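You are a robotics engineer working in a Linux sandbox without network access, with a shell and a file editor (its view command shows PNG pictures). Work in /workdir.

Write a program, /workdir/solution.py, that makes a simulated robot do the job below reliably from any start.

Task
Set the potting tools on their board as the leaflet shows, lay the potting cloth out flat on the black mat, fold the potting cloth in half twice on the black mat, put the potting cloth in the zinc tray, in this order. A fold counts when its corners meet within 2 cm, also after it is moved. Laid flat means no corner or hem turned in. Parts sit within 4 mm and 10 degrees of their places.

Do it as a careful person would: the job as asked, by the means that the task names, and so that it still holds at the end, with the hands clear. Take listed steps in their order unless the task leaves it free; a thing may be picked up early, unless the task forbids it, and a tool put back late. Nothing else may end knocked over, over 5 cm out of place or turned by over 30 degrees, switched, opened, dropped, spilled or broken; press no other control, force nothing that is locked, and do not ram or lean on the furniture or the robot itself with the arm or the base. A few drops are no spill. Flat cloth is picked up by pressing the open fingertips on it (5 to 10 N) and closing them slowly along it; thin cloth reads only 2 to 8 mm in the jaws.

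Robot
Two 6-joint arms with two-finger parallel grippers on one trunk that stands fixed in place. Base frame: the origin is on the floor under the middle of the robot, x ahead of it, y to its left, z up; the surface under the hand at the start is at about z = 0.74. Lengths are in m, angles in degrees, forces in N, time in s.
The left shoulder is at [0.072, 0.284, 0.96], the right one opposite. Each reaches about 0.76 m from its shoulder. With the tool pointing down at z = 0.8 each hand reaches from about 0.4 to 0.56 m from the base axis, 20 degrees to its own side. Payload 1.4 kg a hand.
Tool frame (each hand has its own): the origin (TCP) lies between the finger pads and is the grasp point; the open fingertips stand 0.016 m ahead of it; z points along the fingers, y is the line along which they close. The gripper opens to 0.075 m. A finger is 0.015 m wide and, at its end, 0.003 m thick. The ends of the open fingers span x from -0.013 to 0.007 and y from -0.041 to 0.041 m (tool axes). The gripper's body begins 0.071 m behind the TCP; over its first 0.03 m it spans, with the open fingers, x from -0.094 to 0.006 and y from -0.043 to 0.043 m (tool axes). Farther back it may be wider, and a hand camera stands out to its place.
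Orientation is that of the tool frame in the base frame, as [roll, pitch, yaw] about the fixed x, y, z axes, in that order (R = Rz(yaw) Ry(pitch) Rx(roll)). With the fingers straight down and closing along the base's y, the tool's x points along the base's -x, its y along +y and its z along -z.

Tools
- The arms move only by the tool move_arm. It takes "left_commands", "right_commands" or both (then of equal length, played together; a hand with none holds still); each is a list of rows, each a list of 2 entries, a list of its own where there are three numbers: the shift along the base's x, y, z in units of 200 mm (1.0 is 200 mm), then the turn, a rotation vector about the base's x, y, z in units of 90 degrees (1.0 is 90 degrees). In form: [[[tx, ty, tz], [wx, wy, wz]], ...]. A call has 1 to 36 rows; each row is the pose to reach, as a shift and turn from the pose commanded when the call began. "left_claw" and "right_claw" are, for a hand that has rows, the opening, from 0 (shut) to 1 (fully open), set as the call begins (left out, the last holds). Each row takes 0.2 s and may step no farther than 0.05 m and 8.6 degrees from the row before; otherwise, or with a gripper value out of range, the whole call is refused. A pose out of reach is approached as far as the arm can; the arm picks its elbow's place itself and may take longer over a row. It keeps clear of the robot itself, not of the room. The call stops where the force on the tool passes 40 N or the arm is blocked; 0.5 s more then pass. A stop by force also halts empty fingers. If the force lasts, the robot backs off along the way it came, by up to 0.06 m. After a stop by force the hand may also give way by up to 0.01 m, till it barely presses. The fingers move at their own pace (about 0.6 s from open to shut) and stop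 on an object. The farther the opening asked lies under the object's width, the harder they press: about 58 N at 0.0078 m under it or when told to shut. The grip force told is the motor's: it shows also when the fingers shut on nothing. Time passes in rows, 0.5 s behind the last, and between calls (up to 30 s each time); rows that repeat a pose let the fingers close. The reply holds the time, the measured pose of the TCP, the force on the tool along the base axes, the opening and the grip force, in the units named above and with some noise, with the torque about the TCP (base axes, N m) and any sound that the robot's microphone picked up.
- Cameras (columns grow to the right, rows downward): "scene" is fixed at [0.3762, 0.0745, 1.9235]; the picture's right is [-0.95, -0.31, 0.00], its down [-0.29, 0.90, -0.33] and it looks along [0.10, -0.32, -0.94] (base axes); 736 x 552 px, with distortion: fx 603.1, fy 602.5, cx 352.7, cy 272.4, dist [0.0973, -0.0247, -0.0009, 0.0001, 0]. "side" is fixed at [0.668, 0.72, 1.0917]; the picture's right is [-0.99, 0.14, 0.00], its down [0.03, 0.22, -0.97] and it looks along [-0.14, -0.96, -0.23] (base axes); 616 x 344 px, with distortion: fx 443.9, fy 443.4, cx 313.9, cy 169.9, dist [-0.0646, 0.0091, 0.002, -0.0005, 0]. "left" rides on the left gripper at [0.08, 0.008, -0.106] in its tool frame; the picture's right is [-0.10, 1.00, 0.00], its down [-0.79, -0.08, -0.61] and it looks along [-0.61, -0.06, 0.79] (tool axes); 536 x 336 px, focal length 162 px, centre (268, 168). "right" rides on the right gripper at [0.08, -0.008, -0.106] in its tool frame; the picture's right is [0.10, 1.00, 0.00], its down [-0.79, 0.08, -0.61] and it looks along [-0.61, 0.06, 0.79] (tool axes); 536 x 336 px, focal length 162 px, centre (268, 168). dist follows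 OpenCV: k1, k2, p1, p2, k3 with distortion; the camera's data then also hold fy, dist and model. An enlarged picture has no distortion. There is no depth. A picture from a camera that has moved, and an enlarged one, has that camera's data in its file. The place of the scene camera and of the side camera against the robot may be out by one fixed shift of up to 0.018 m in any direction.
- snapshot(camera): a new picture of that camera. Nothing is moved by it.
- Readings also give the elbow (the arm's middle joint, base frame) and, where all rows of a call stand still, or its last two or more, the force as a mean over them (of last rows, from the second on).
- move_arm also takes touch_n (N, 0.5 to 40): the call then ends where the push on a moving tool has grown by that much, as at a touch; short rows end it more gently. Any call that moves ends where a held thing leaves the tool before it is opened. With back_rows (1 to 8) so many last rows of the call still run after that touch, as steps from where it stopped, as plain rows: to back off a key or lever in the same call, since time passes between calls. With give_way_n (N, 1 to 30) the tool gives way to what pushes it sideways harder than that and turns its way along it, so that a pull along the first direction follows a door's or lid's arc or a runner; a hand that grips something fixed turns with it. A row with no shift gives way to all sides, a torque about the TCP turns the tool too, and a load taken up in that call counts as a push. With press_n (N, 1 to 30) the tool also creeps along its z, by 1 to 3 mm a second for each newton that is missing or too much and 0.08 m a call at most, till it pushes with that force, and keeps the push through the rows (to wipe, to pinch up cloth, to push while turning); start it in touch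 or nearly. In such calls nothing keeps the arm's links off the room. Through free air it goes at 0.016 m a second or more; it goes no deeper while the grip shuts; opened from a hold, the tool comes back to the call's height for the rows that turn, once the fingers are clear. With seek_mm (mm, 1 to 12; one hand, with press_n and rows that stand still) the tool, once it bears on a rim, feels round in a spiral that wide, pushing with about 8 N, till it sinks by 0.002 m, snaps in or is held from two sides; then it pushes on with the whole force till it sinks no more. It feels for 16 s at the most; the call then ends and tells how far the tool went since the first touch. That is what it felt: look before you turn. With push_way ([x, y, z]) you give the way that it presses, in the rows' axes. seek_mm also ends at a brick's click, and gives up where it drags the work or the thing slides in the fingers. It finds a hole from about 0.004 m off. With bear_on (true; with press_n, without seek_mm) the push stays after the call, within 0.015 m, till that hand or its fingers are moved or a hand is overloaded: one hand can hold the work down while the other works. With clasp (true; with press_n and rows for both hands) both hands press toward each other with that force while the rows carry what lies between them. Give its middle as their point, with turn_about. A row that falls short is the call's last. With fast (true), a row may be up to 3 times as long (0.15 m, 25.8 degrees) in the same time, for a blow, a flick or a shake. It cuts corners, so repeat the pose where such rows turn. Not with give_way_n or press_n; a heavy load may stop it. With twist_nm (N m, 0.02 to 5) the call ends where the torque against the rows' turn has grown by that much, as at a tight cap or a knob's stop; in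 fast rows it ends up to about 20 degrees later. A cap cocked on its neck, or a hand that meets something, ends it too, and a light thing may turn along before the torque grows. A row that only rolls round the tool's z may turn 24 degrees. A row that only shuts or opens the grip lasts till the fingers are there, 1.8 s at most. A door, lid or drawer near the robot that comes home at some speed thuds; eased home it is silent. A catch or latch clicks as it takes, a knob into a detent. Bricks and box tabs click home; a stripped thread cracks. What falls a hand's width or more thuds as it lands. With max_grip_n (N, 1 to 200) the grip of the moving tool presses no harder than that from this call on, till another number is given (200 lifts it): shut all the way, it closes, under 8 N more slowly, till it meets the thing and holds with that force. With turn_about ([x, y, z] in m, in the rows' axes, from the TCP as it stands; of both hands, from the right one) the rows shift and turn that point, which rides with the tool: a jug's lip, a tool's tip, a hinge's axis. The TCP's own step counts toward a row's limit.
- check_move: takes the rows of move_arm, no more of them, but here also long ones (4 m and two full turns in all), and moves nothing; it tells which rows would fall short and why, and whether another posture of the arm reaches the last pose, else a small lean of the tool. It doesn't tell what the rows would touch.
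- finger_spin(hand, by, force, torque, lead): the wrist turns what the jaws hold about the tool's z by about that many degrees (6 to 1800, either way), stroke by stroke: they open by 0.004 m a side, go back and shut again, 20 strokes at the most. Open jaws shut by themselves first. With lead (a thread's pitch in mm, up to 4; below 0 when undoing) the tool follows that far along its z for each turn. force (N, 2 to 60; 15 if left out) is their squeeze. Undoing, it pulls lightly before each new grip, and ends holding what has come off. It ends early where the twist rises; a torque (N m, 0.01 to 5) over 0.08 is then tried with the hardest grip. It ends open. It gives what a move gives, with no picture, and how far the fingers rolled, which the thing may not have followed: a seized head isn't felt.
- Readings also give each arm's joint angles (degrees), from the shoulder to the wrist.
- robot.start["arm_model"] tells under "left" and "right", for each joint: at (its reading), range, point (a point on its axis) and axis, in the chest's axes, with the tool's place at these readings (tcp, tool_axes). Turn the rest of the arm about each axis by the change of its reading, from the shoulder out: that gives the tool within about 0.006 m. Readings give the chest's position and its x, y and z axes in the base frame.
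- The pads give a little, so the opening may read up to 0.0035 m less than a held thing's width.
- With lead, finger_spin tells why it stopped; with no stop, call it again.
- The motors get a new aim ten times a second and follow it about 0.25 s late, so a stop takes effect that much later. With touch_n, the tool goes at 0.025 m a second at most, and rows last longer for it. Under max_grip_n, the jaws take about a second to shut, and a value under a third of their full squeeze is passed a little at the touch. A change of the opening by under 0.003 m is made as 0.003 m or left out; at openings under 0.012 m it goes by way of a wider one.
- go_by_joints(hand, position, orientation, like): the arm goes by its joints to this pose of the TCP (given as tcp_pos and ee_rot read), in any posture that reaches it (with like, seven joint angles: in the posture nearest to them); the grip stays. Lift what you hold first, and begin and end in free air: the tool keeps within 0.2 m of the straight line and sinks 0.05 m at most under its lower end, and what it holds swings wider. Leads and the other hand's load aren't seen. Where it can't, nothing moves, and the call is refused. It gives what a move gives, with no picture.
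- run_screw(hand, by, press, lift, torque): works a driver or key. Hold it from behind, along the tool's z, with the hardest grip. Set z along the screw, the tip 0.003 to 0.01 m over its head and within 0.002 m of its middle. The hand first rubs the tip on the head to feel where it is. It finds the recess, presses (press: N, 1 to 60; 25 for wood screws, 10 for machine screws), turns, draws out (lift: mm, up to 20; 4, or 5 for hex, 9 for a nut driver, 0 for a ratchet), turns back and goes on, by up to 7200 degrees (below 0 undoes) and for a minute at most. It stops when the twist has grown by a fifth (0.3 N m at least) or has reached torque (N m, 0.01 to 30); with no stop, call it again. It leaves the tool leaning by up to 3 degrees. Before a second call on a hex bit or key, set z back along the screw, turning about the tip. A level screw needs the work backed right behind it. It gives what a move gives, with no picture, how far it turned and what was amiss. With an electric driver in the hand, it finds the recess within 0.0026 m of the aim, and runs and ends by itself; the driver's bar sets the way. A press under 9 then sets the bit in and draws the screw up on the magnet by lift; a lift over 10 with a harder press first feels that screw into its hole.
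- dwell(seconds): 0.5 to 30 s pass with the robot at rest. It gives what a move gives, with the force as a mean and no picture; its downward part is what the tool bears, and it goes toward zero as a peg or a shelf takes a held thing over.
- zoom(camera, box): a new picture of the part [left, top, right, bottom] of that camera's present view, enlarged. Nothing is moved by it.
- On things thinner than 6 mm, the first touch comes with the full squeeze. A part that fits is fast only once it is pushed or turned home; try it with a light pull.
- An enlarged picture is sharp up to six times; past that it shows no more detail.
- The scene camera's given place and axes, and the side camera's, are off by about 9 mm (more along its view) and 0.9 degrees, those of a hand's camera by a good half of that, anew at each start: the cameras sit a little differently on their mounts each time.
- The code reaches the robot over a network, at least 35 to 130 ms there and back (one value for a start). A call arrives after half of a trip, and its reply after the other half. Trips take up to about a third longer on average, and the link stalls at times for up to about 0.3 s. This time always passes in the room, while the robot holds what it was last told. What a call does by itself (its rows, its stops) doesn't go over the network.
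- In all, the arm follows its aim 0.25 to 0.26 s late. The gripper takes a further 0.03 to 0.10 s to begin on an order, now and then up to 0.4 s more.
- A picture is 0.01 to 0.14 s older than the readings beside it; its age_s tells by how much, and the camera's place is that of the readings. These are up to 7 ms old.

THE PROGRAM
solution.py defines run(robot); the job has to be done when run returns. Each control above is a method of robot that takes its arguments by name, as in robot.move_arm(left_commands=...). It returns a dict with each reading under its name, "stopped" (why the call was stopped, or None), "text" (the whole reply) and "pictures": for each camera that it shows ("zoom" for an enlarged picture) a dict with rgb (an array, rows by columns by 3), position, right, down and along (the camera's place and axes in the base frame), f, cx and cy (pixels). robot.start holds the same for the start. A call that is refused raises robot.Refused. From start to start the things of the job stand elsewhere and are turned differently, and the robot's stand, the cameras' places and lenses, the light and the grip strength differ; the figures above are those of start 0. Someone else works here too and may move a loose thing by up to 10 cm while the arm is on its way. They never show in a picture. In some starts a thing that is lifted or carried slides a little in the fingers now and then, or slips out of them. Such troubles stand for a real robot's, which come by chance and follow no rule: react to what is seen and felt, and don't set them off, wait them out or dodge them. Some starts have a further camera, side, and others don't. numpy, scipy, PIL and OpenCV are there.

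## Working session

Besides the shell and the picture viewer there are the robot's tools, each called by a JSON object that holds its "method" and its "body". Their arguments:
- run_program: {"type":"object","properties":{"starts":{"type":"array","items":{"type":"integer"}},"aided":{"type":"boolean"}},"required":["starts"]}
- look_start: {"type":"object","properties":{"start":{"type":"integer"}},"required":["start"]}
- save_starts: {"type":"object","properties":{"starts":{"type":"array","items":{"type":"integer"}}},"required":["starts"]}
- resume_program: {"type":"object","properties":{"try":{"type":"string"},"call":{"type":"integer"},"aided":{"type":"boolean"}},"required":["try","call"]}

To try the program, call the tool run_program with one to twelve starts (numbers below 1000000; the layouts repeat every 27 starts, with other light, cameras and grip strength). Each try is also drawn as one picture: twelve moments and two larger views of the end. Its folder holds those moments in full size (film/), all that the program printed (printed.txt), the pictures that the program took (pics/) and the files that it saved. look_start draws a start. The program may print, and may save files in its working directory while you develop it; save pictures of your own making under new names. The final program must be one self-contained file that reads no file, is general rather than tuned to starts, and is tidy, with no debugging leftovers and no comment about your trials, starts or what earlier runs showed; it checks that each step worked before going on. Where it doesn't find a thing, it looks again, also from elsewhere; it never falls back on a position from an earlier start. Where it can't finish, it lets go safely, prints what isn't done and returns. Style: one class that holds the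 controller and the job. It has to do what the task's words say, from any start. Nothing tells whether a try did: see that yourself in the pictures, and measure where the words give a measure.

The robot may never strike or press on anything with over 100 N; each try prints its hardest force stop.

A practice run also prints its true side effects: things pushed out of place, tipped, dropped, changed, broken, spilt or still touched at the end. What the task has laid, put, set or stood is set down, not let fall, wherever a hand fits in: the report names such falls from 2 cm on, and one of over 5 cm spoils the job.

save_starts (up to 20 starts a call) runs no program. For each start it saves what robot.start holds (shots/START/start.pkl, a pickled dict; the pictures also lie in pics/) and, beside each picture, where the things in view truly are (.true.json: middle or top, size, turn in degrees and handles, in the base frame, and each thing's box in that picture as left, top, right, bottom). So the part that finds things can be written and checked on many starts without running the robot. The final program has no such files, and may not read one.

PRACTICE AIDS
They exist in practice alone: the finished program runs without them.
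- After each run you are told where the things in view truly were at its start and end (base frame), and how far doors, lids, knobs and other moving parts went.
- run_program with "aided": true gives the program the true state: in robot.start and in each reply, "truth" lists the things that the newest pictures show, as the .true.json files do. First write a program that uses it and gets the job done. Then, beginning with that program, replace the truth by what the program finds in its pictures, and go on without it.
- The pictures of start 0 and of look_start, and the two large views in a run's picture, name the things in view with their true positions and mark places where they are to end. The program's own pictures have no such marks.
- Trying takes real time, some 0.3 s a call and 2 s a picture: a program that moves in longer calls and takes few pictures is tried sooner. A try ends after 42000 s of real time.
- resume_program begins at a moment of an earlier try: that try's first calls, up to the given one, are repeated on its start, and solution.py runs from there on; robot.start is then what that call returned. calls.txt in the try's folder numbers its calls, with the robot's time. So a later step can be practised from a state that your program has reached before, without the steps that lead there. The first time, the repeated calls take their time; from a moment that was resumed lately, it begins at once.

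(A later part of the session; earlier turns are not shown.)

View /workdir/tmp/m.png

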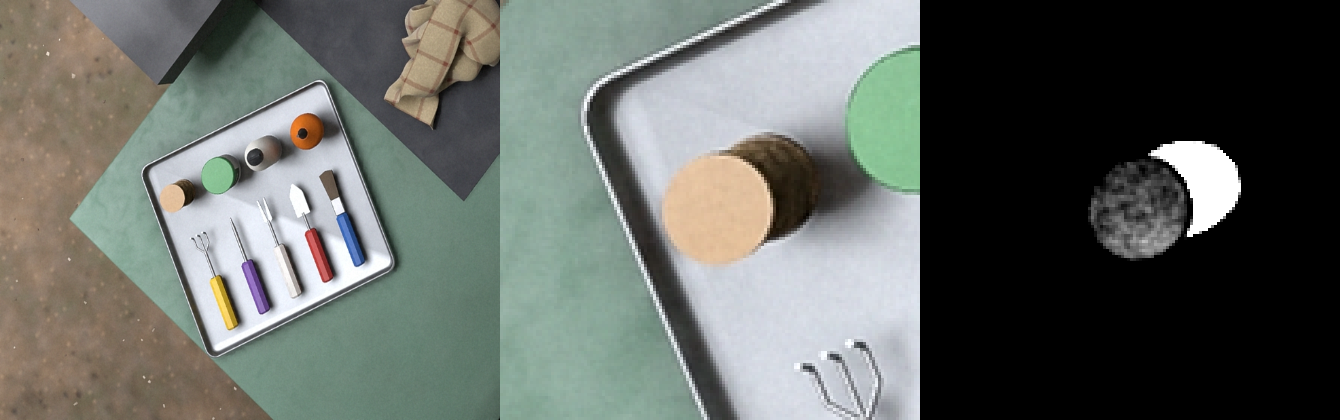

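```bash
cd /workdir && cat src/b_vision.py && cat src/f_items.py
```

```text
# ---------------------------------------------------------------- colours and outlines

TABLE_GREEN = np.array([105.0, 128.0, 110.0])
# Ranges of log(red / green), log(blue / green) and log(green), with the softness of the first two.
COLOURS = {
    "table": ((-0.32, -0.09), (-0.30, -0.04), (3.6, 9.0), 0.06),
    "mat": ((-0.05, 0.13), (-0.06, 0.16), (3.3, 4.72), 0.05),
    "zinc": ((-0.04, 0.12), (-0.08, 0.12), (4.55, 9.0), 0.05),
    "white": ((-0.07, 0.14), (-0.15, 0.10), (5.05, 9.0), 0.05),
    "pale": ((-0.10, 0.18), (-0.22, 0.12), (4.6, 9.0), 0.06),
    "grey": ((-0.10, 0.18), (-0.22, 0.14), (3.7, 9.0), 0.06),
    "wood": ((0.17, 0.48), (-0.45, -0.09), (3.6, 5.15), 0.06),
    "red": ((0.65, 2.2), (-0.42, 0.20), (2.6, 5.1), 0.15),
    "orange": ((0.40, 1.3), (-2.2, -0.55), (3.0, 9.0), 0.15),
    "yellow": ((-0.10, 0.36), (-2.5, -0.55), (3.6, 9.0), 0.12),
    "green": ((-2.0, -0.33), (-1.6, -0.28), (2.8, 9.0), 0.1),
    "blue": ((-1.4, -0.1), (0.2, 1.1), (3.2, 9.0), 0.12),
    "purple": ((0.22, 0.9), (0.42, 1.4), (3.0, 9.0), 0.15),
    "tan": ((0.11, 0.42), (-0.75, -0.24), (3.0, 9.0), 0.06),
    "black": ((-0.18, 0.25), (-0.25, 0.25), (0.0, 4.3), 0.1),
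}


def colour_gain(rgb):
    """Per-channel gain that brings the table's green to its usual value, or None where too little table shows."""
    f = np.maximum(cv2.blur(rgb.astype(np.float32), (3, 3)), 1)
    red, green, blue = f.transpose(2, 0, 1)
    greenness, warmth = green ** 2 / (red * blue), np.log(red / blue)
    table = (np.abs(greenness / np.percentile(greenness, 30) - 1.6) < 0.34) & (np.abs(warmth - np.median(warmth)) < 0.55) & (green > 50)
    return TABLE_GREEN / np.median(f[table], 0) if table.mean() > 0.01 else None


def develop(cam, gain):
    """Adds the balanced picture and its logarithmic colour coordinates to a camera."""
    raw = cv2.GaussianBlur(cam.rgb.astype(np.float32), (0, 0), 0.6)
    whitened = raw * np.maximum(0.95 * gain / gain.mean(), 1)
    burnt = np.clip((whitened.max(2, keepdims=True) - 235) / 20, 0, 1) * (whitened.min(2, keepdims=True) > 225)
    cam.image = (raw * gain * (1 - burnt) + whitened * gain.mean() * burnt).astype(np.float32)
    logs = np.log(cam.image + 8)
    cam.tones = np.dstack([logs[..., 0] - logs[..., 1], logs[..., 2] - logs[..., 1], logs[..., 1]])
    cam.maps = {}
    return cam


def likeness(cam, colour):
    """How much each pixel has this colour (0 to 1); several colours may be joined by '+'."""
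    if colour not in cam.maps:
        if "+" in colour:
            cam.maps[colour] = np.max([likeness(cam, c) for c in colour.split("+")], 0)
        else:
            *ranges, soft = COLOURS[colour]
            inside = [np.minimum(cam.tones[..., i] - low, high - cam.tones[..., i]) / s
                      for i, ((low, high), s) in enumerate(zip(ranges, (soft, soft, 0.25)))]
            cam.maps[colour] = np.clip(np.min(inside, 0) + 0.5, 0, 1).astype(np.float32)
    return cam.maps[colour]


def box_outline(middle, half, step, corner=0.0015):
    """Points on a level rectangle's sides with their outward normals."""
    points, normals = [], []
    for axis, sign in itertools.product((0, 1), (1, -1)):
        reach = half[1 - axis] - corner
        along = np.linspace(-reach, reach, max(2, int(2 * reach / step) + 1))
        p, n = np.zeros((len(along), 3)), np.zeros((len(along), 3))
        p[:, axis], p[:, 1 - axis], n[:, axis] = sign * half[axis], along, sign
        points.append(p + [middle[0], middle[1], 0])
        normals.append(n)
    return np.concatenate(points), np.concatenate(normals)


def box_grid(middle, half, step, z=0.0):
    xs, ys = (np.linspace(m - h, m + h, max(1, round(2 * h / step) + 1)) if h else [m] for m, h in zip(middle, half))
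    return lift_to(np.array(list(itertools.product(xs, ys))), z)


def edge(points, normals, inside, outside=None, tangents=None):
    """A stretch of outline in a thing's own frame, with the colours on its two sides."""
    tangents = np.cross(UP, normals) if tangents is None else tangents
    return NS(points=points, normals=normals, tangents=tangents, inside=inside, outside=outside)


def stands_out(inside, outside, inner, outer):
    """How well an outline shows, by its colour's likeness and by the picture's values on its two sides."""
    step = np.linalg.norm((inner - outer) / (inner + outer + 60), axis=-1)
    return inside * (1 - 0.4 * outside) * 1.2 * step / (step + 0.025)


def trace(cam, T, edges, reach, hidden=None):
    """Looks for each outline point within reach pixels across the outline; gives model points, pixels and normals."""
    found, tried = [], 0
    offsets = np.arange(-reach - 3, reach + 3.01, 0.5)
    for e in edges:
        P = apply(T, e.points)
        u = project(cam, P)
        usable = in_view(cam, u, 3) & ((P - cam.T[:3, 3]) @ cam.T[:3, 2] > 0.02)
        if hidden is not None:
            usable &= sample(hidden, u[None])[0] == 0
        if not usable.any():
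            continue
        P, u = P[usable], u[usable]
        tried += len(P)
        t = project(cam, P + 5e-4 * e.tangents[usable] @ T[:3, :3].T) - u
        m = np.stack([t[:, 1], -t[:, 0]], 1) / (np.linalg.norm(t, axis=1, keepdims=True) + 1e-9)
        m *= np.where(((project(cam, P + 5e-4 * e.normals[usable] @ T[:3, :3].T) - u) * m).sum(1) < 0, -1, 1)[:, None]
        line = u[:, None] + offsets[None, :, None] * m[:, None]

        def sides(colour):
            mean = ndimage.uniform_filter1d(sample(likeness(cam, colour), line), 4, axis=1)
            return mean[:, 2:-9], mean[:, 10:-1]

        profile = sample(cam.image, line)
        before, after = sides(e.inside)
        if e.outside:
            score = np.minimum(before - after, sides(e.outside)[1] * 1.3)
        else:
            score = stands_out(before, after, profile[:, 2:-9], profile[:, 9:-2])
        score = score * in_view(cam, line[:, 6:-5]) * (1 - 0.25 * np.abs(offsets[6:-5]) / (reach + 3))
        slope = np.linalg.norm(profile[:, 2:] - profile[:, :-2], axis=2)
        rows = np.arange(len(P))[:, None]
        near = np.clip(score.argmax(1)[:, None] + 5 + np.arange(-4, 5), 1, slope.shape[1] - 2)
        peak = near[rows[:, 0], (slope[rows, near] * np.hanning(15)[3:-3]).argmax(1)]
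        a, b, c = slope[rows, peak[:, None] + [-1, 0, 1]].T
        offset = offsets[peak + 1] + 0.5 * np.clip(0.5 * (a - c) / np.minimum(a - 2 * b + c, -1e-6), -1, 1)
        good = score.max(1) > 0.35
        found.append((e.points[usable][good], (u + offset[:, None] * m)[good], m[good]))
    if not found:
        return NS(points=np.zeros((0, 3)), pixels=np.zeros((0, 2)), normals=np.zeros((0, 2)), tried=0)
    points, pixels, normals = (np.concatenate(x) for x in zip(*found))
    return NS(points=points, pixels=pixels, normals=normals, tried=tried)


def fit_outlines(views, spread, reaches, start=None, tolerance=1.0):
    """Fits parameters with a normal prior of this spread; views(v) lists (camera, pose, edges, hidden) to be matched."""
    spread = np.asarray(spread, float)
    v = np.zeros(len(spread)) if start is None else np.asarray(start, float) / spread
    for reach in reaches:
        traces = [trace(cam, T, edges() if callable(edges) else edges, reach, hidden)
                  for cam, T, edges, hidden in views(v * spread)]
        scale = max(reach / 4, 0.5 * tolerance)

        def misses(w):
            return np.concatenate([((project(cam, apply(T, t.points)) - t.pixels) * t.normals).sum(1)
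                                   for (cam, T, _, _), t in zip(views(w * spread), traces)])

        for _ in range(4):
            miss = misses(v)
            J = np.stack([(misses(v + 1e-3 * d) - miss) / 1e-3 for d in np.eye(len(v))], 1)
            weight = 1 / (1 + (miss / scale) ** 2) / (3 * scale) ** 2
            information = (J.T * weight) @ J + np.eye(len(v))
            v = v - np.linalg.solve(information, (J.T * weight) @ miss + v)
    good = np.abs(misses(v)) < tolerance
    return NS(v=v * spread, good=int(good.sum()), share=good.sum() / max(1, sum(t.tried for t in traces)),
              covariance=np.linalg.inv(information) * np.outer(spread, spread))


def nudged(T, v):
    """A pose turned about its own origin by v[:3] and shifted by v[3:], both along the outer axes."""
    return pose(turn(v[:3]) @ T[:3, :3], T[:3, 3] + v[3:6])


def slid(T, v):
    return nudged(T, np.array([0, 0, v[2], v[0], v[1], 0]))


def pattern_scores(cam, pattern, poses):
    """How well a pattern of (points, colour, weight) shows at each of the poses (n x 4 x 4)."""
    total = np.zeros(len(poses))
    for points, colour, weight in pattern:
        image = likeness(cam, colour)
        for i in range(0, len(poses), 8000):
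            T = poses[i:i + 8000]
            P = points @ T[:, :3, :3].transpose(0, 2, 1) + T[:, None, :3, 3]
            total[i:i + 8000] += weight * sample(image, project(cam, P)).mean(1)
    return total


def level_poses(places, yaws, base=None):
    """Every place with every heading, as n x 4 x 4 poses; base turns the thing first."""
    R = Rotation.from_rotvec(np.outer(yaws, UP)).as_matrix()
    T = np.tile(np.eye(4), (len(places), len(yaws), 1, 1))
    T[..., :3, :3] = R if base is None else R @ base
    T[..., :3, 3] = np.asarray(places)[:, None]
    return T.reshape(-1, 4, 4)


def best_match(cam, pattern, poses, step, yaw_step, keep=6):
    """The pose where a pattern shows best, refined round the best candidates, and its score."""
    scores = pattern_scores(cam, pattern, poses)
    best = poses[np.argsort(-scores)[:keep]]
    for _ in range(3):
        step, yaw_step = step / 2, yaw_step / 2
        moves = [np.array(m) * [step, step, yaw_step] for m in itertools.product((0, -1, 1), repeat=3)]
        trials = np.array([[slid(T, m) for m in moves] for T in best])
        scores = pattern_scores(cam, pattern, trials.reshape(-1, 4, 4)).reshape(len(best), -1)
        best = trials[np.arange(len(best)), scores.argmax(1)]
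    return best[scores.max(1).argmax()], float(scores.max())


def places_of_colour(cam, colour, z, step, beside=None):
    """Grid places on the level z, over the table's part of the room, where the colour shows, if need be beside another."""
    grid, image = box_grid((0.45, 0.0), (0.5, 1.05), step, z), likeness(cam, colour)
    if beside:
        image = image * (cv2.blur(likeness(cam, beside), (19, 19)) > 0.3)
    return grid[sample(image, project(cam, grid)[None])[0] > 0.4]


# ---------------------------------------------------------------- mat, board, tray and leaflet

TABLE_Z, MAT_Z, TRAY_Z, BOARD_Z = 0.74, 0.742, 0.7445, 0.7608
MAT_HALF = np.array([0.225, 0.225])
TRAY_HALF, TRAY_RIM = np.array([0.16, 0.145]), 0.012
BOARD_HALF = np.array([0.092, 0.175])
TAGS = {"white": 0.01, "purple": -0.03, "blue": -0.07, "yellow": -0.11, "red": -0.15}
TAG_X, SLOT_X, TAG_HALF = 0.0415, -0.040, np.array([0.032, 0.008])

MAT_EDGES = [edge(*box_outline((0, 0), MAT_HALF, 0.008), "mat", "table")]
TAG_EDGES = [edge(*box_outline((TAG_X, y), TAG_HALF, 0.003), colour, "wood") for colour, y in TAGS.items()]
MAT_PATTERN = [(box_grid((0, 0), MAT_HALF - 0.01, 0.035), "mat", 2.0)] + [
    (np.vstack([box_outline((0, 0), MAT_HALF + side * margin, 0.03)[0] for margin in (0.007, 0.02)]), colour, weight)
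    for side, colour, weight in ((-1, "mat", 1.0), (-1, "table", -2.0), (1, "table", 1.5), (1, "mat", -1.5))]
BOARD_PATTERN = [(box_grid((TAG_X, y), (0.024, 0), 0.016), colour, 0.16) for colour, y in TAGS.items()] + [
    (box_outline((0, 0), BOARD_HALF - 0.008, 0.03)[0], "wood", 0.6),
    (box_outline((0, 0), BOARD_HALF + 0.014, 0.03)[0], "table+mat", 0.5)]
TRAY_PATTERN = [(box_outline((0, 0), TRAY_HALF - 0.012, 0.025)[0], "zinc", 1.0),
                (box_outline((0, 0), TRAY_HALF - 0.012, 0.025)[0], "table", -1.0),
                (box_outline((0, 0), TRAY_HALF + 0.012, 0.025)[0], "zinc", -0.5),
                (box_outline((0, 0), TRAY_HALF + 0.012, 0.025)[0], "table+mat", 1.0)]


def board_edges(cam, board):
    """The tags, and those of the board's top edges that this camera sees against the table."""
    points, normals = box_outline((0, 0), BOARD_HALF, 0.004)
    far = ((apply(inverse(board), cam.T[:3, 3]) - points) * normals).sum(1) < 0
    return TAG_EDGES + [edge(points[far], normals[far], "wood", "table+mat")]


def find_mat(cam):
    places = box_grid((0.45, 0.0), (0.24, 0.51), 0.03, MAT_Z)
    return best_match(cam, MAT_PATTERN, level_poses(places, np.radians(np.arange(0, 90, 7.5))), 0.03, 0.13, 20)


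def find_board(cam, filled=()):
    """The board is sought with one of its tags, or of the handles in its filled slots, on that one's colour."""
    marks = [(colour, x) for colour in ("blue", "purple", "red", "white") for x in (TAG_X, SLOT_X)[:1 + (colour in filled)]]
    poses = np.concatenate([level_poses(places_of_colour(cam, colour, BOARD_Z, 0.01, "wood" * (colour == "white")), np.radians(np.arange(0, 360, 6)))
                            @ pose(p=[-x, -TAGS[colour], 0]) for colour, x in marks])
    pattern = BOARD_PATTERN + [(box_grid((SLOT_X, TAGS[colour]), (0.024, 0), 0.016, 0.008), colour, 0.16) for colour in filled]
    return best_match(cam, pattern, poses, 0.012, 0.1, 12) if len(poses) else (None, 0.0)


def find_tray(cam, known=None):
    """The tray's pose and score; of its two like headings, the one nearer to a known pose's."""
    places = box_grid(*(((0.45, 0.0), (0.39, 0.9)) if known is None else (known[:2, 3], (0.16, 0.16))), 0.02, TRAY_Z + 0.008)
    yaws = np.radians(np.arange(-90, 90, 9)) + (0 if known is None else heading(known[:, 0]))
    T, score = best_match(cam, TRAY_PATTERN, level_poses(places, yaws), 0.02, 0.16, 12)
    return shifted(T, [0, 0, -0.008]), score


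# ---------------------------------------------------------------- the potting tools

def lathed(profile, sides=32):
    """Corner points of a body turned about z; the profile lists heights and radii in mm."""
    angles = (np.arange(sides) + 0.5) * 2 * math.pi / sides
    return np.array([[r * math.cos(a), r * math.sin(a), z] for z, r in profile for a in angles]) / 1000


def lying(points):
    return points[:, [2, 0, 1]]


def flat_head(outline, thick):
    """Corner points of a tool's head from half of its outline, in mm."""
    return np.array([[x, s * y, z * thick / 2] for x, y in outline for s in (1, -1) for z in (1, -1)]) / 1000


def wires(*lines):
    """Convex pieces of wire along polylines, in mm."""
    return [np.vstack([box_corners(p, 1.1) for p in ends]) / 1000 for line in lines for ends in zip(line, line[1:])]


def stands(T):
    return T[2, 2] > 0.5


def spout_turned(cam, T):
    """A bottle's pose turned half round if its spout shows better, as a dark line, on the other side."""
    def darkness(P):
        middle = project(cam, apply(P, np.linspace(SPOUT[:6].mean(0), SPOUT[6:].mean(0), 8)[3:] - BOTTLE_GRIP * UP))
        across = unit((middle[-1] - middle[0])[::-1] * [1, -1]) * 0.001 * cam.f[0] / norm(P[:3, 3] - cam.T[:3, 3])
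        tones = np.log(sample(cam.image, middle + np.arange(-6, 7)[:, None, None] * across).mean(2) + 8)
< truncated lines 294-352 >
...      for skew, gap in ((0.5, 0.046), (0.95, 0.07))]
    parts = [("pale" if tag == "white" else tag, lying(lathed([(-39, 7), (-36, 9.74), (36, 9.74), (39, 7)], 8)))]
    parts += [(head_colour, head[0])] + [(None, points) for points in head[1:]]
    tilts = [pose(turn([a, 0, 0]), [0, -0.009 * a, 0.011 * abs(a)]) for a in np.radians([0, -7, 7, -13, 13, -18, 18])]
    return kit_item(name, [SLOT_X, TAGS[tag] + 0.001, 0.009 - SLOT_DEPTH], parts, step=step, upright=False, rest=0.009, force=25,
                    sway=0.42, tilts=np.array(tilts), pointed=head_turned, other_holds=others, **tool_hold(0.008, 0.018, 0.004),
                    blade=NS(parts=[NS(colour=head_colour, points=points) for points in blade]), eighths=eighths)


def shaft(end):
    return lying(lathed([(41, 1.9), (end, 1.9)], 8))


WELL_DEPTH, SLOT_DEPTH = 0.012, 0.006
RIB, RIB_WIDTH = np.array([SLOT_X - 0.024, -0.009, -0.004]), 0.02
BOTTLE_GRIP = 0.061
TOPPLED, NEARLY_RAISED = turn([0, math.pi / 2, 0]), pose(turn([0, 0.19, 0]), 0.003 * UP)
BRISTLES = flat_head([(62, 8), (99, 11), (102, 0)], 5)
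SPOUT = np.vstack([lying(lathed([(1, 2)], 6)) + [0, 0, 0.1145], lying(lathed([(19, 1.8)], 6)) + [0, 0, 0.1235]])
# The number after each name is its step on the leaflet.
KIT = [
    upright("air blower", 2, (0.041, 0.136), [
        ("orange", lathed([(13, 17), (18, 20.3), (23, 22.5), (30, 24.2), (39, 24.6), (48, 24.0), (55, 21.5), (73, 7.3)])),
        ("black", lathed([(0, 17.5), (13, 17.5)])), ("black", lathed([(73, 7.3), (82, 3)], 12)),
        ("black", lathed([(82, 3), (111, 1.7)], 8))], 0.046, 0.049, 10),
    upright("squeeze bottle", 2, (-0.043, 0.136), [
        ("grey", lathed([(0, 19.5), (2.5, 21), (64, 21), (80, 11)])), ("black", lathed([(80, 11), (91, 11), (97, 3)], 16)),
        ("black", lathed([(97, 2), (112, 2)], 6)), ("black", SPOUT)], BOTTLE_GRIP, 0.042, 10, spout_turned),
    upright("twine spool", 3, (0.041, 0.066), [
        ("tan", lathed([(45, 19), (50, 19)])), ("tan", lathed([(5, 17.7), (45, 17.7)])), ("tan", lathed([(0, 19), (5, 19)]))],
        0.036, 0.036, 16),
    upright("powder tub", 3, (-0.043, 0.066), [
        ("green", lathed([(36.3, 25), (46, 25), (47, 24)])), ("green+grey", lathed([(0, 23), (2, 23.8), (36.3, 24.2)]))],
        0.036, 0.05, 14),
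    hand_tool("white fork", 4, [shaft(72), flat_head([(72, 7), (107, 7)], 2)], [flat_head([(71, 2), (76, 7), (106, 6.3)], 2)]),
    hand_tool("purple dibber", 4, [shaft(90), shaft(103)], [], (0,)),
    hand_tool("blue brush", 5, [BRISTLES, flat_head([(39, 8), (62, 8)], 6)], [BRISTLES], head_colour="wood+tan", neck=0.016),
    hand_tool("yellow rake", 5, [shaft(74), flat_head([(74, 13), (104, 13)], 18) + [0, 0, 0.003]],
              wires(*([(76, 0, 0), (87, y, 0), (100, y, 0), (104, y, 10)] for y in (-10, 0, 10))), (0, 1, -1, 2, -2, 3, -3, 4)),
    hand_tool("red spade", 5, [shaft(59), flat_head([(60, 11), (106, 11)], 3)], [flat_head([(61, 11), (93, 11), (107, 2.5)], 2)]),
]


def convex_outline(cam, T, part):
    """The part's corner points that make its outline in this camera, in order, and their pixels."""
    pixels = project(cam, apply(T, part.points)).astype(np.float32)
    hull = cv2.convexHull(pixels, returnPoints=False)[:, 0]
    return part.points[hull], pixels[hull]


def silhouette(cam, T, item, step=0.0025):
    """The stretches of an item's coloured parts' outlines that its other parts leave in view."""
    eye = apply(inverse(T), cam.T[:3, 3])
    outlines = [convex_outline(cam, T, part) for part in item.parts]
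    edges = []
    for part, (corners, _) in zip(item.parts, outlines):
        if part.colour is None:
            continue
        sides = np.roll(corners, -1, 0) - corners
        lengths = np.linalg.norm(np.cross(sides, unit(corners[0] - eye)), axis=1) + 1e-9
        at = np.arange(step / 2, lengths.sum(), step)
        k = np.searchsorted(lengths.cumsum(), at)
        points = corners[k] + sides[k] * (1 - (lengths.cumsum()[k] - at) / lengths[k])[:, None]
        tangents, normals = sides[k] / np.linalg.norm(sides[k], axis=1)[:, None], np.cross(sides[k], points - eye)
        normals /= (np.linalg.norm(normals, axis=1) * np.sign(((points - part.points.mean(0)) * normals).sum(1)))[:, None]
        beside, shown = project(cam, apply(T, points + 0.0008 * normals)), np.ones(len(points), bool)
        for other, (_, hull) in zip(item.parts, outlines):
            in_front = norm(other.points.mean(0) - eye) < norm(part.points.mean(0) - eye)
            if other is not part and (in_front or (other.colour or "-")[:5] == part.colour[:5]):
                shown &= [cv2.pointPolygonTest(hull, tuple(u), False) < 0 for u in beside.tolist()]
        edges.append(edge(points[shown], normals[shown], part.colour, tangents=tangents[shown]))
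    return [e for e in edges if len(e.points)]


def outline_scores(cam, edges, poses, depth):
    """How well an outline shows at each of the poses, judged at this depth on either side of it."""
    total, weight = np.zeros(len(poses)), 1e-9
    for e in edges:
        image, rarity = likeness(cam, e.inside), np.exp(4 * (e.normals @ e.normals.T - 1)).sum(1) ** -0.8
        rarity *= math.sqrt(len(rarity)) / rarity.sum() * (1 if e is edges[0] else 0.6)
        weight += rarity.sum()
        for i in range(0, len(poses), 8000):
            inner, outer = (project(cam, placed(poses[i:i + 8000], e.points + s * depth * e.normals)) for s in (-1, 1))
            total[i:i + 8000] += stands_out(*(sample(m, side) for m in (image, cam.image) for side in (inner, outer))) @ rarity
    return total / weight


def poses_round(T, axes, ranges, steps):
    """A lattice of poses round one: turns about its origin, then shifts, along the axes."""
    counts = [round(r / s) if s else 0 for r, s in zip(ranges, steps)]
    v = np.array(list(itertools.product(*(range(-n, n + 1) for n in counts)))) * steps
    poses = np.tile(T, (len(v), 1, 1))
    poses[:, :3, :3] = Rotation.from_rotvec(v[:, :3] @ axes.T).as_matrix() @ T[:3, :3]
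    poses[:, :3, 3] += v[:, 3:] @ axes.T
    return poses


def match_item(cam, item, poses, steps, axes=np.eye(3), doubt=lambda poses: 0.0):
    """The pose where an item's outline shows best, less the doubt about it, sought in a lattice with these steps and refined."""
    steps, scores, best = np.array(steps), np.zeros(len(poses)), []
    kinds = np.unique(poses[:, :3, :3].round(1).reshape(-1, 9), axis=0, return_inverse=True)[1].ravel()
    for kind in range(kinds.max() + 1):
        alike = poses[kinds == kind]
        scores[kinds == kind] = outline_scores(cam, silhouette(cam, alike[len(alike) // 2], item, 0.007), alike, 0.6 * steps[3])
    scores -= doubt(poses)
    while len(best) < 8 and scores.max() > -9:
        best.append(poses[scores.argmax()])
        scores[np.linalg.norm(poses[:, :3, 3] - best[-1][:3, 3], axis=1) < steps[3] * (0.5 + 0.5 * len(best))] = -9
    for steps in (steps / 2, steps / 4):
        trials = np.array([poses_round(T, axes, steps, steps) for T in best])
        scores = np.array([outline_scores(cam, silhouette(cam, T, item, 0.004), t, max(0.001, 0.7 * steps[3])) - doubt(t)
                           for T, t in zip(best, trials)])
        best = trials[np.arange(len(best)), scores.argmax(1)]
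    return best[scores.max(1).argmax()]


def fit_item(cam, item, T, spread, axes=np.eye(3), start=None):
    """Fits an item's pose to a picture; the spread is of its turn and shift from T along the axes. Quality runs from 0 to 1."""
    def moved(v):
        return nudged(T, np.r_[axes @ v[:3], axes @ v[3:]])

    def views(v):
        return [(cam, moved(v), lambda: silhouette(cam, moved(v), item), None)]

    scale = 0.001 * cam.f[0] / apply(inverse(cam.T), T[:3, 3])[2]
    start = None if start is None else (pose_change(T, start)[::-1] @ axes).ravel()
    fit = fit_outlines(views, spread, [math.ceil(r * scale) for r in (1.6, 1, 0.6)], start, max(0.8, 0.4 * scale))
    fit.pose = moved(fit.v)
    fit.quality = (fit.share + outline_scores(cam, silhouette(cam, fit.pose, item), fit.pose[None], 0.0015)[0]) / 2
    return fit


def spot_item(cam, item, T, spread, axes=np.eye(3)):
    """Seeks and fits an item round a pose; the spread is of its turn and shift along the axes."""
    def doubt(poses):
        turns = Rotation.from_matrix(poses[:, :3, :3] @ T[:3, :3].T).as_rotvec()
        return 0.02 * ((np.hstack([turns @ axes, (poses[:, :3, 3] - T[:3, 3]) @ axes]) / spread) ** 2).sum(1)

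    spread, steps = np.array(spread), np.repeat([0.09, 0.003], 3)
    steps[spread < 0.4 * steps] = 0
    found = match_item(cam, item, poses_round(T, axes, 2.7 * spread, steps), steps, axes, doubt)
    return max((fit_item(cam, item, T, spread, axes, start) for start in (found, T)), key=lambda f: f.quality - doubt(f.pose[None])[0])


def rolled(angle):
    return pose(turn([angle, 0, 0]))


def tines_raised(cam, T):
    """How much more clearly the rake's tines show as lines that bend up than as lines that bend down; it takes a view from the side."""
    eye, poses, scores = apply(inverse(T), cam.T[:3, 3]), poses_round(T, T[:3, :3], [0, 0, 0.02, 0.004, 0, 0], [0, 0, 0.004, 0.001, 0, 0]), []
    for ends in (((88, 0, 0), (99, 0, 0)), ((101, 0, 3), (104, 0, 10)), ((101, 0, -3), (104, 0, -10))):
        lines = np.vstack([np.linspace(*ends, 6) + [0, y, 0] for y in (-10, 0, 10)]) / 1000
        beside = 0.002 * unit(np.cross(np.subtract(*ends), eye - lines.mean(0)))
        left, middle, right = (np.log(sample(cam.image, project(cam, placed(poses, lines + s * beside))).mean(2) + 30) for s in (-1, 0, 1))
        ridge = np.abs(middle - np.median([left, middle, right], 0))
        scores.append((ridge / (ridge + 0.1)).mean(1))
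    return ((scores[0] + scores[1]).max() - (scores[0] + scores[2]).max()) * (abs(eye[1]) > 0.35 * abs(eye[2]))


def roll_scores(cam, item, T):
    """How sharply the outline of a tool's blade shows for each of the ways in which the tool may lie."""
    scores = []
    for P in (T @ rolled(k * math.pi / 4) for k in item.eighths):
        edges, poses = silhouette(cam, P, item.blade, 0.001), poses_round(P, T[:3, :3], [0, 0, 0.02, 0.002, 0, 0], [0, 0, 0.004, 0.001, 0, 0])
        inner, outer = (sample(cam.image, project(cam, placed(poses, np.vstack([e.points + depth * e.normals for e in edges]))))
                        for depth in (-0.0004, 0.0004))
        step = np.linalg.norm((inner - outer) / (inner + outer + 60), axis=2)
        scores.append((step / (step + 0.1)).mean(1).max() + (0.4 * tines_raised(cam, P) if 4 in item.eighths else 0.0))
    return np.array(scores)


def squashed(item, closing, gap):
    """An item as it looks when jaws that close along this axis of its own have pressed it to their gap."""
    main, by = item.parts[0], min(0.0, (gap + 0.001) / item.width - 1)
    main = NS(colour=main.colour, points=main.points + by * np.outer(main.points @ closing, closing))
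    return NS(**{**vars(item), "parts": [main] + item.parts[1:]})


def pale_bar(cam, poses):
    """How clearly a handle shows at each of the poses that is lighter or warmer than the ground on all its sides."""
    if "warmth" not in cam.maps:
        cam.maps["warmth"] = cv2.blur(cam.tones[..., 2] + 2 * (cam.tones[..., 0] - cam.tones[..., 1]), (3, 3))
    axis, scores = box_grid((0, 0), (0.03, 0), 0.01), []
    ends = np.array([[-0.047, 0, 0], [0.048, 0.008, 0], [0.048, -0.008, 0]])
    for i in range(0, len(poses), 8000):
        top, *round_it = (project(cam, placed(poses[i:i + 8000], points)) for points in (axis + 0.005 * UP, axis + [0, 0.015, 0], axis - [0, 0.015, 0], ends))
        inner, left, right, beyond = (sample(cam.maps["warmth"], pixels) for pixels in (top, *round_it))
        sides = (np.clip((inner - np.maximum(left, right)) / 0.12, 0, 1) * sample(likeness(cam, "pale"), top)).mean(1)
        scores.append(sides * (0.4 + 0.6 * np.clip((inner[:, [0, -1, -1]] - beyond) / 0.12, 0, 1).mean(1)))
    return np.concatenate(scores)


def fit_from_afar(cam, item, T):
    """Fits an item that rests at about this pose, and tells which way it points."""
    spread = np.array([1e-4, 1e-4, 1e-4 if item.upright and stands(T) else 0.05, 0.003, 0.003, 1e-4])
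    fit = fit_item(cam, item, T, spread)
    fit = fit_item(cam, item, item.pointed(cam, fit.pose) if stands(T) else fit.pose, spread)
    if item.parts[0].colour == "pale":
        fit.quality = 0.6 * fit.quality + 0.4 * pale_bar(cam, fit.pose[None])[0]
    return fit


def seek_item(cam, item, ground, known, toppled=False):
    """Seeks an item over the ground (n x 3) where it may be; gives its fit, or None. A round one keeps its known heading."""
    colour, base = item.parts[0].colour, TOPPLED if toppled else np.eye(3)
    places = ground + (item.width / 2 if toppled else item.rest) * UP
    if len(places):
        places = places[sample(likeness(cam, colour), project(cam, places + item.parts[0].points.mean(0) * (not toppled))[None])[0] > 0.4]
    if not len(places):
        return None
    yaws = np.arange(0, 360, 20) if toppled else [0] if item.upright else np.arange(-90, 90, 7.5)
    poses = level_poses(places, heading(known[:, 0]) + np.radians(yaws), base)
    groups = [poses]
    if colour == "pale":
        groups, poses = [], poses[np.argsort(-pale_bar(cam, poses))[:600]]
        while len(poses) and len(groups) < 4:
            near = np.linalg.norm(poses[:, :3, 3] - poses[0, :3, 3], axis=1) < 0.035
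            groups, poses = groups + [poses[near][:12]], poses[~near]
    steps = [0, 0, 0.35 if toppled else 0.14 * (not item.upright), 0.004, 0.004, 0]
    return max((fit_from_afar(cam, item, match_item(cam, item, group, steps)) for group in groups), key=lambda fit: fit.quality)


def better(fit, other):
    """The better of two fits of an item, either of which may be None; it takes more to believe that it has toppled."""
    return max((f for f in (fit, other) if f), key=lambda f: f.quality + 0.06 * stands(f.pose), default=None)


STAND_OFF, LIFT_Z = pose(p=[0, 0, -0.07]), TABLE_Z + 0.04
# How far out and up a carried item may leave its direct, low way.
DETOURS = np.array(sorted([(0.0, -0.009), *itertools.product(np.arange(-7, 6) * 0.035, np.arange(6) * 0.027)], key=norm))


def balls_at(points, radius):
    return np.column_stack([points, np.full(len(points), radius)])


def cheapest_route(costs, detours):
    """Which detour to take at each step, from none to none or a dip, by their costs (steps x detours); and the total."""
    change = np.linalg.norm(detours[:, None] - detours, axis=2)
    change = 3 * change + 100 * (change > 0.066)
    totals, backs = costs[0] + 100 * (np.arange(len(detours)) > 1), []
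    for row in costs[1:]:
        backs.append((totals + change).argmin(1))
        totals = (totals + change).min(1) + row
    route = [totals[:2].argmin()]
    for back in backs[::-1]:
        route.insert(0, back[route[0]])
    return route, float(totals[:2].min())
```

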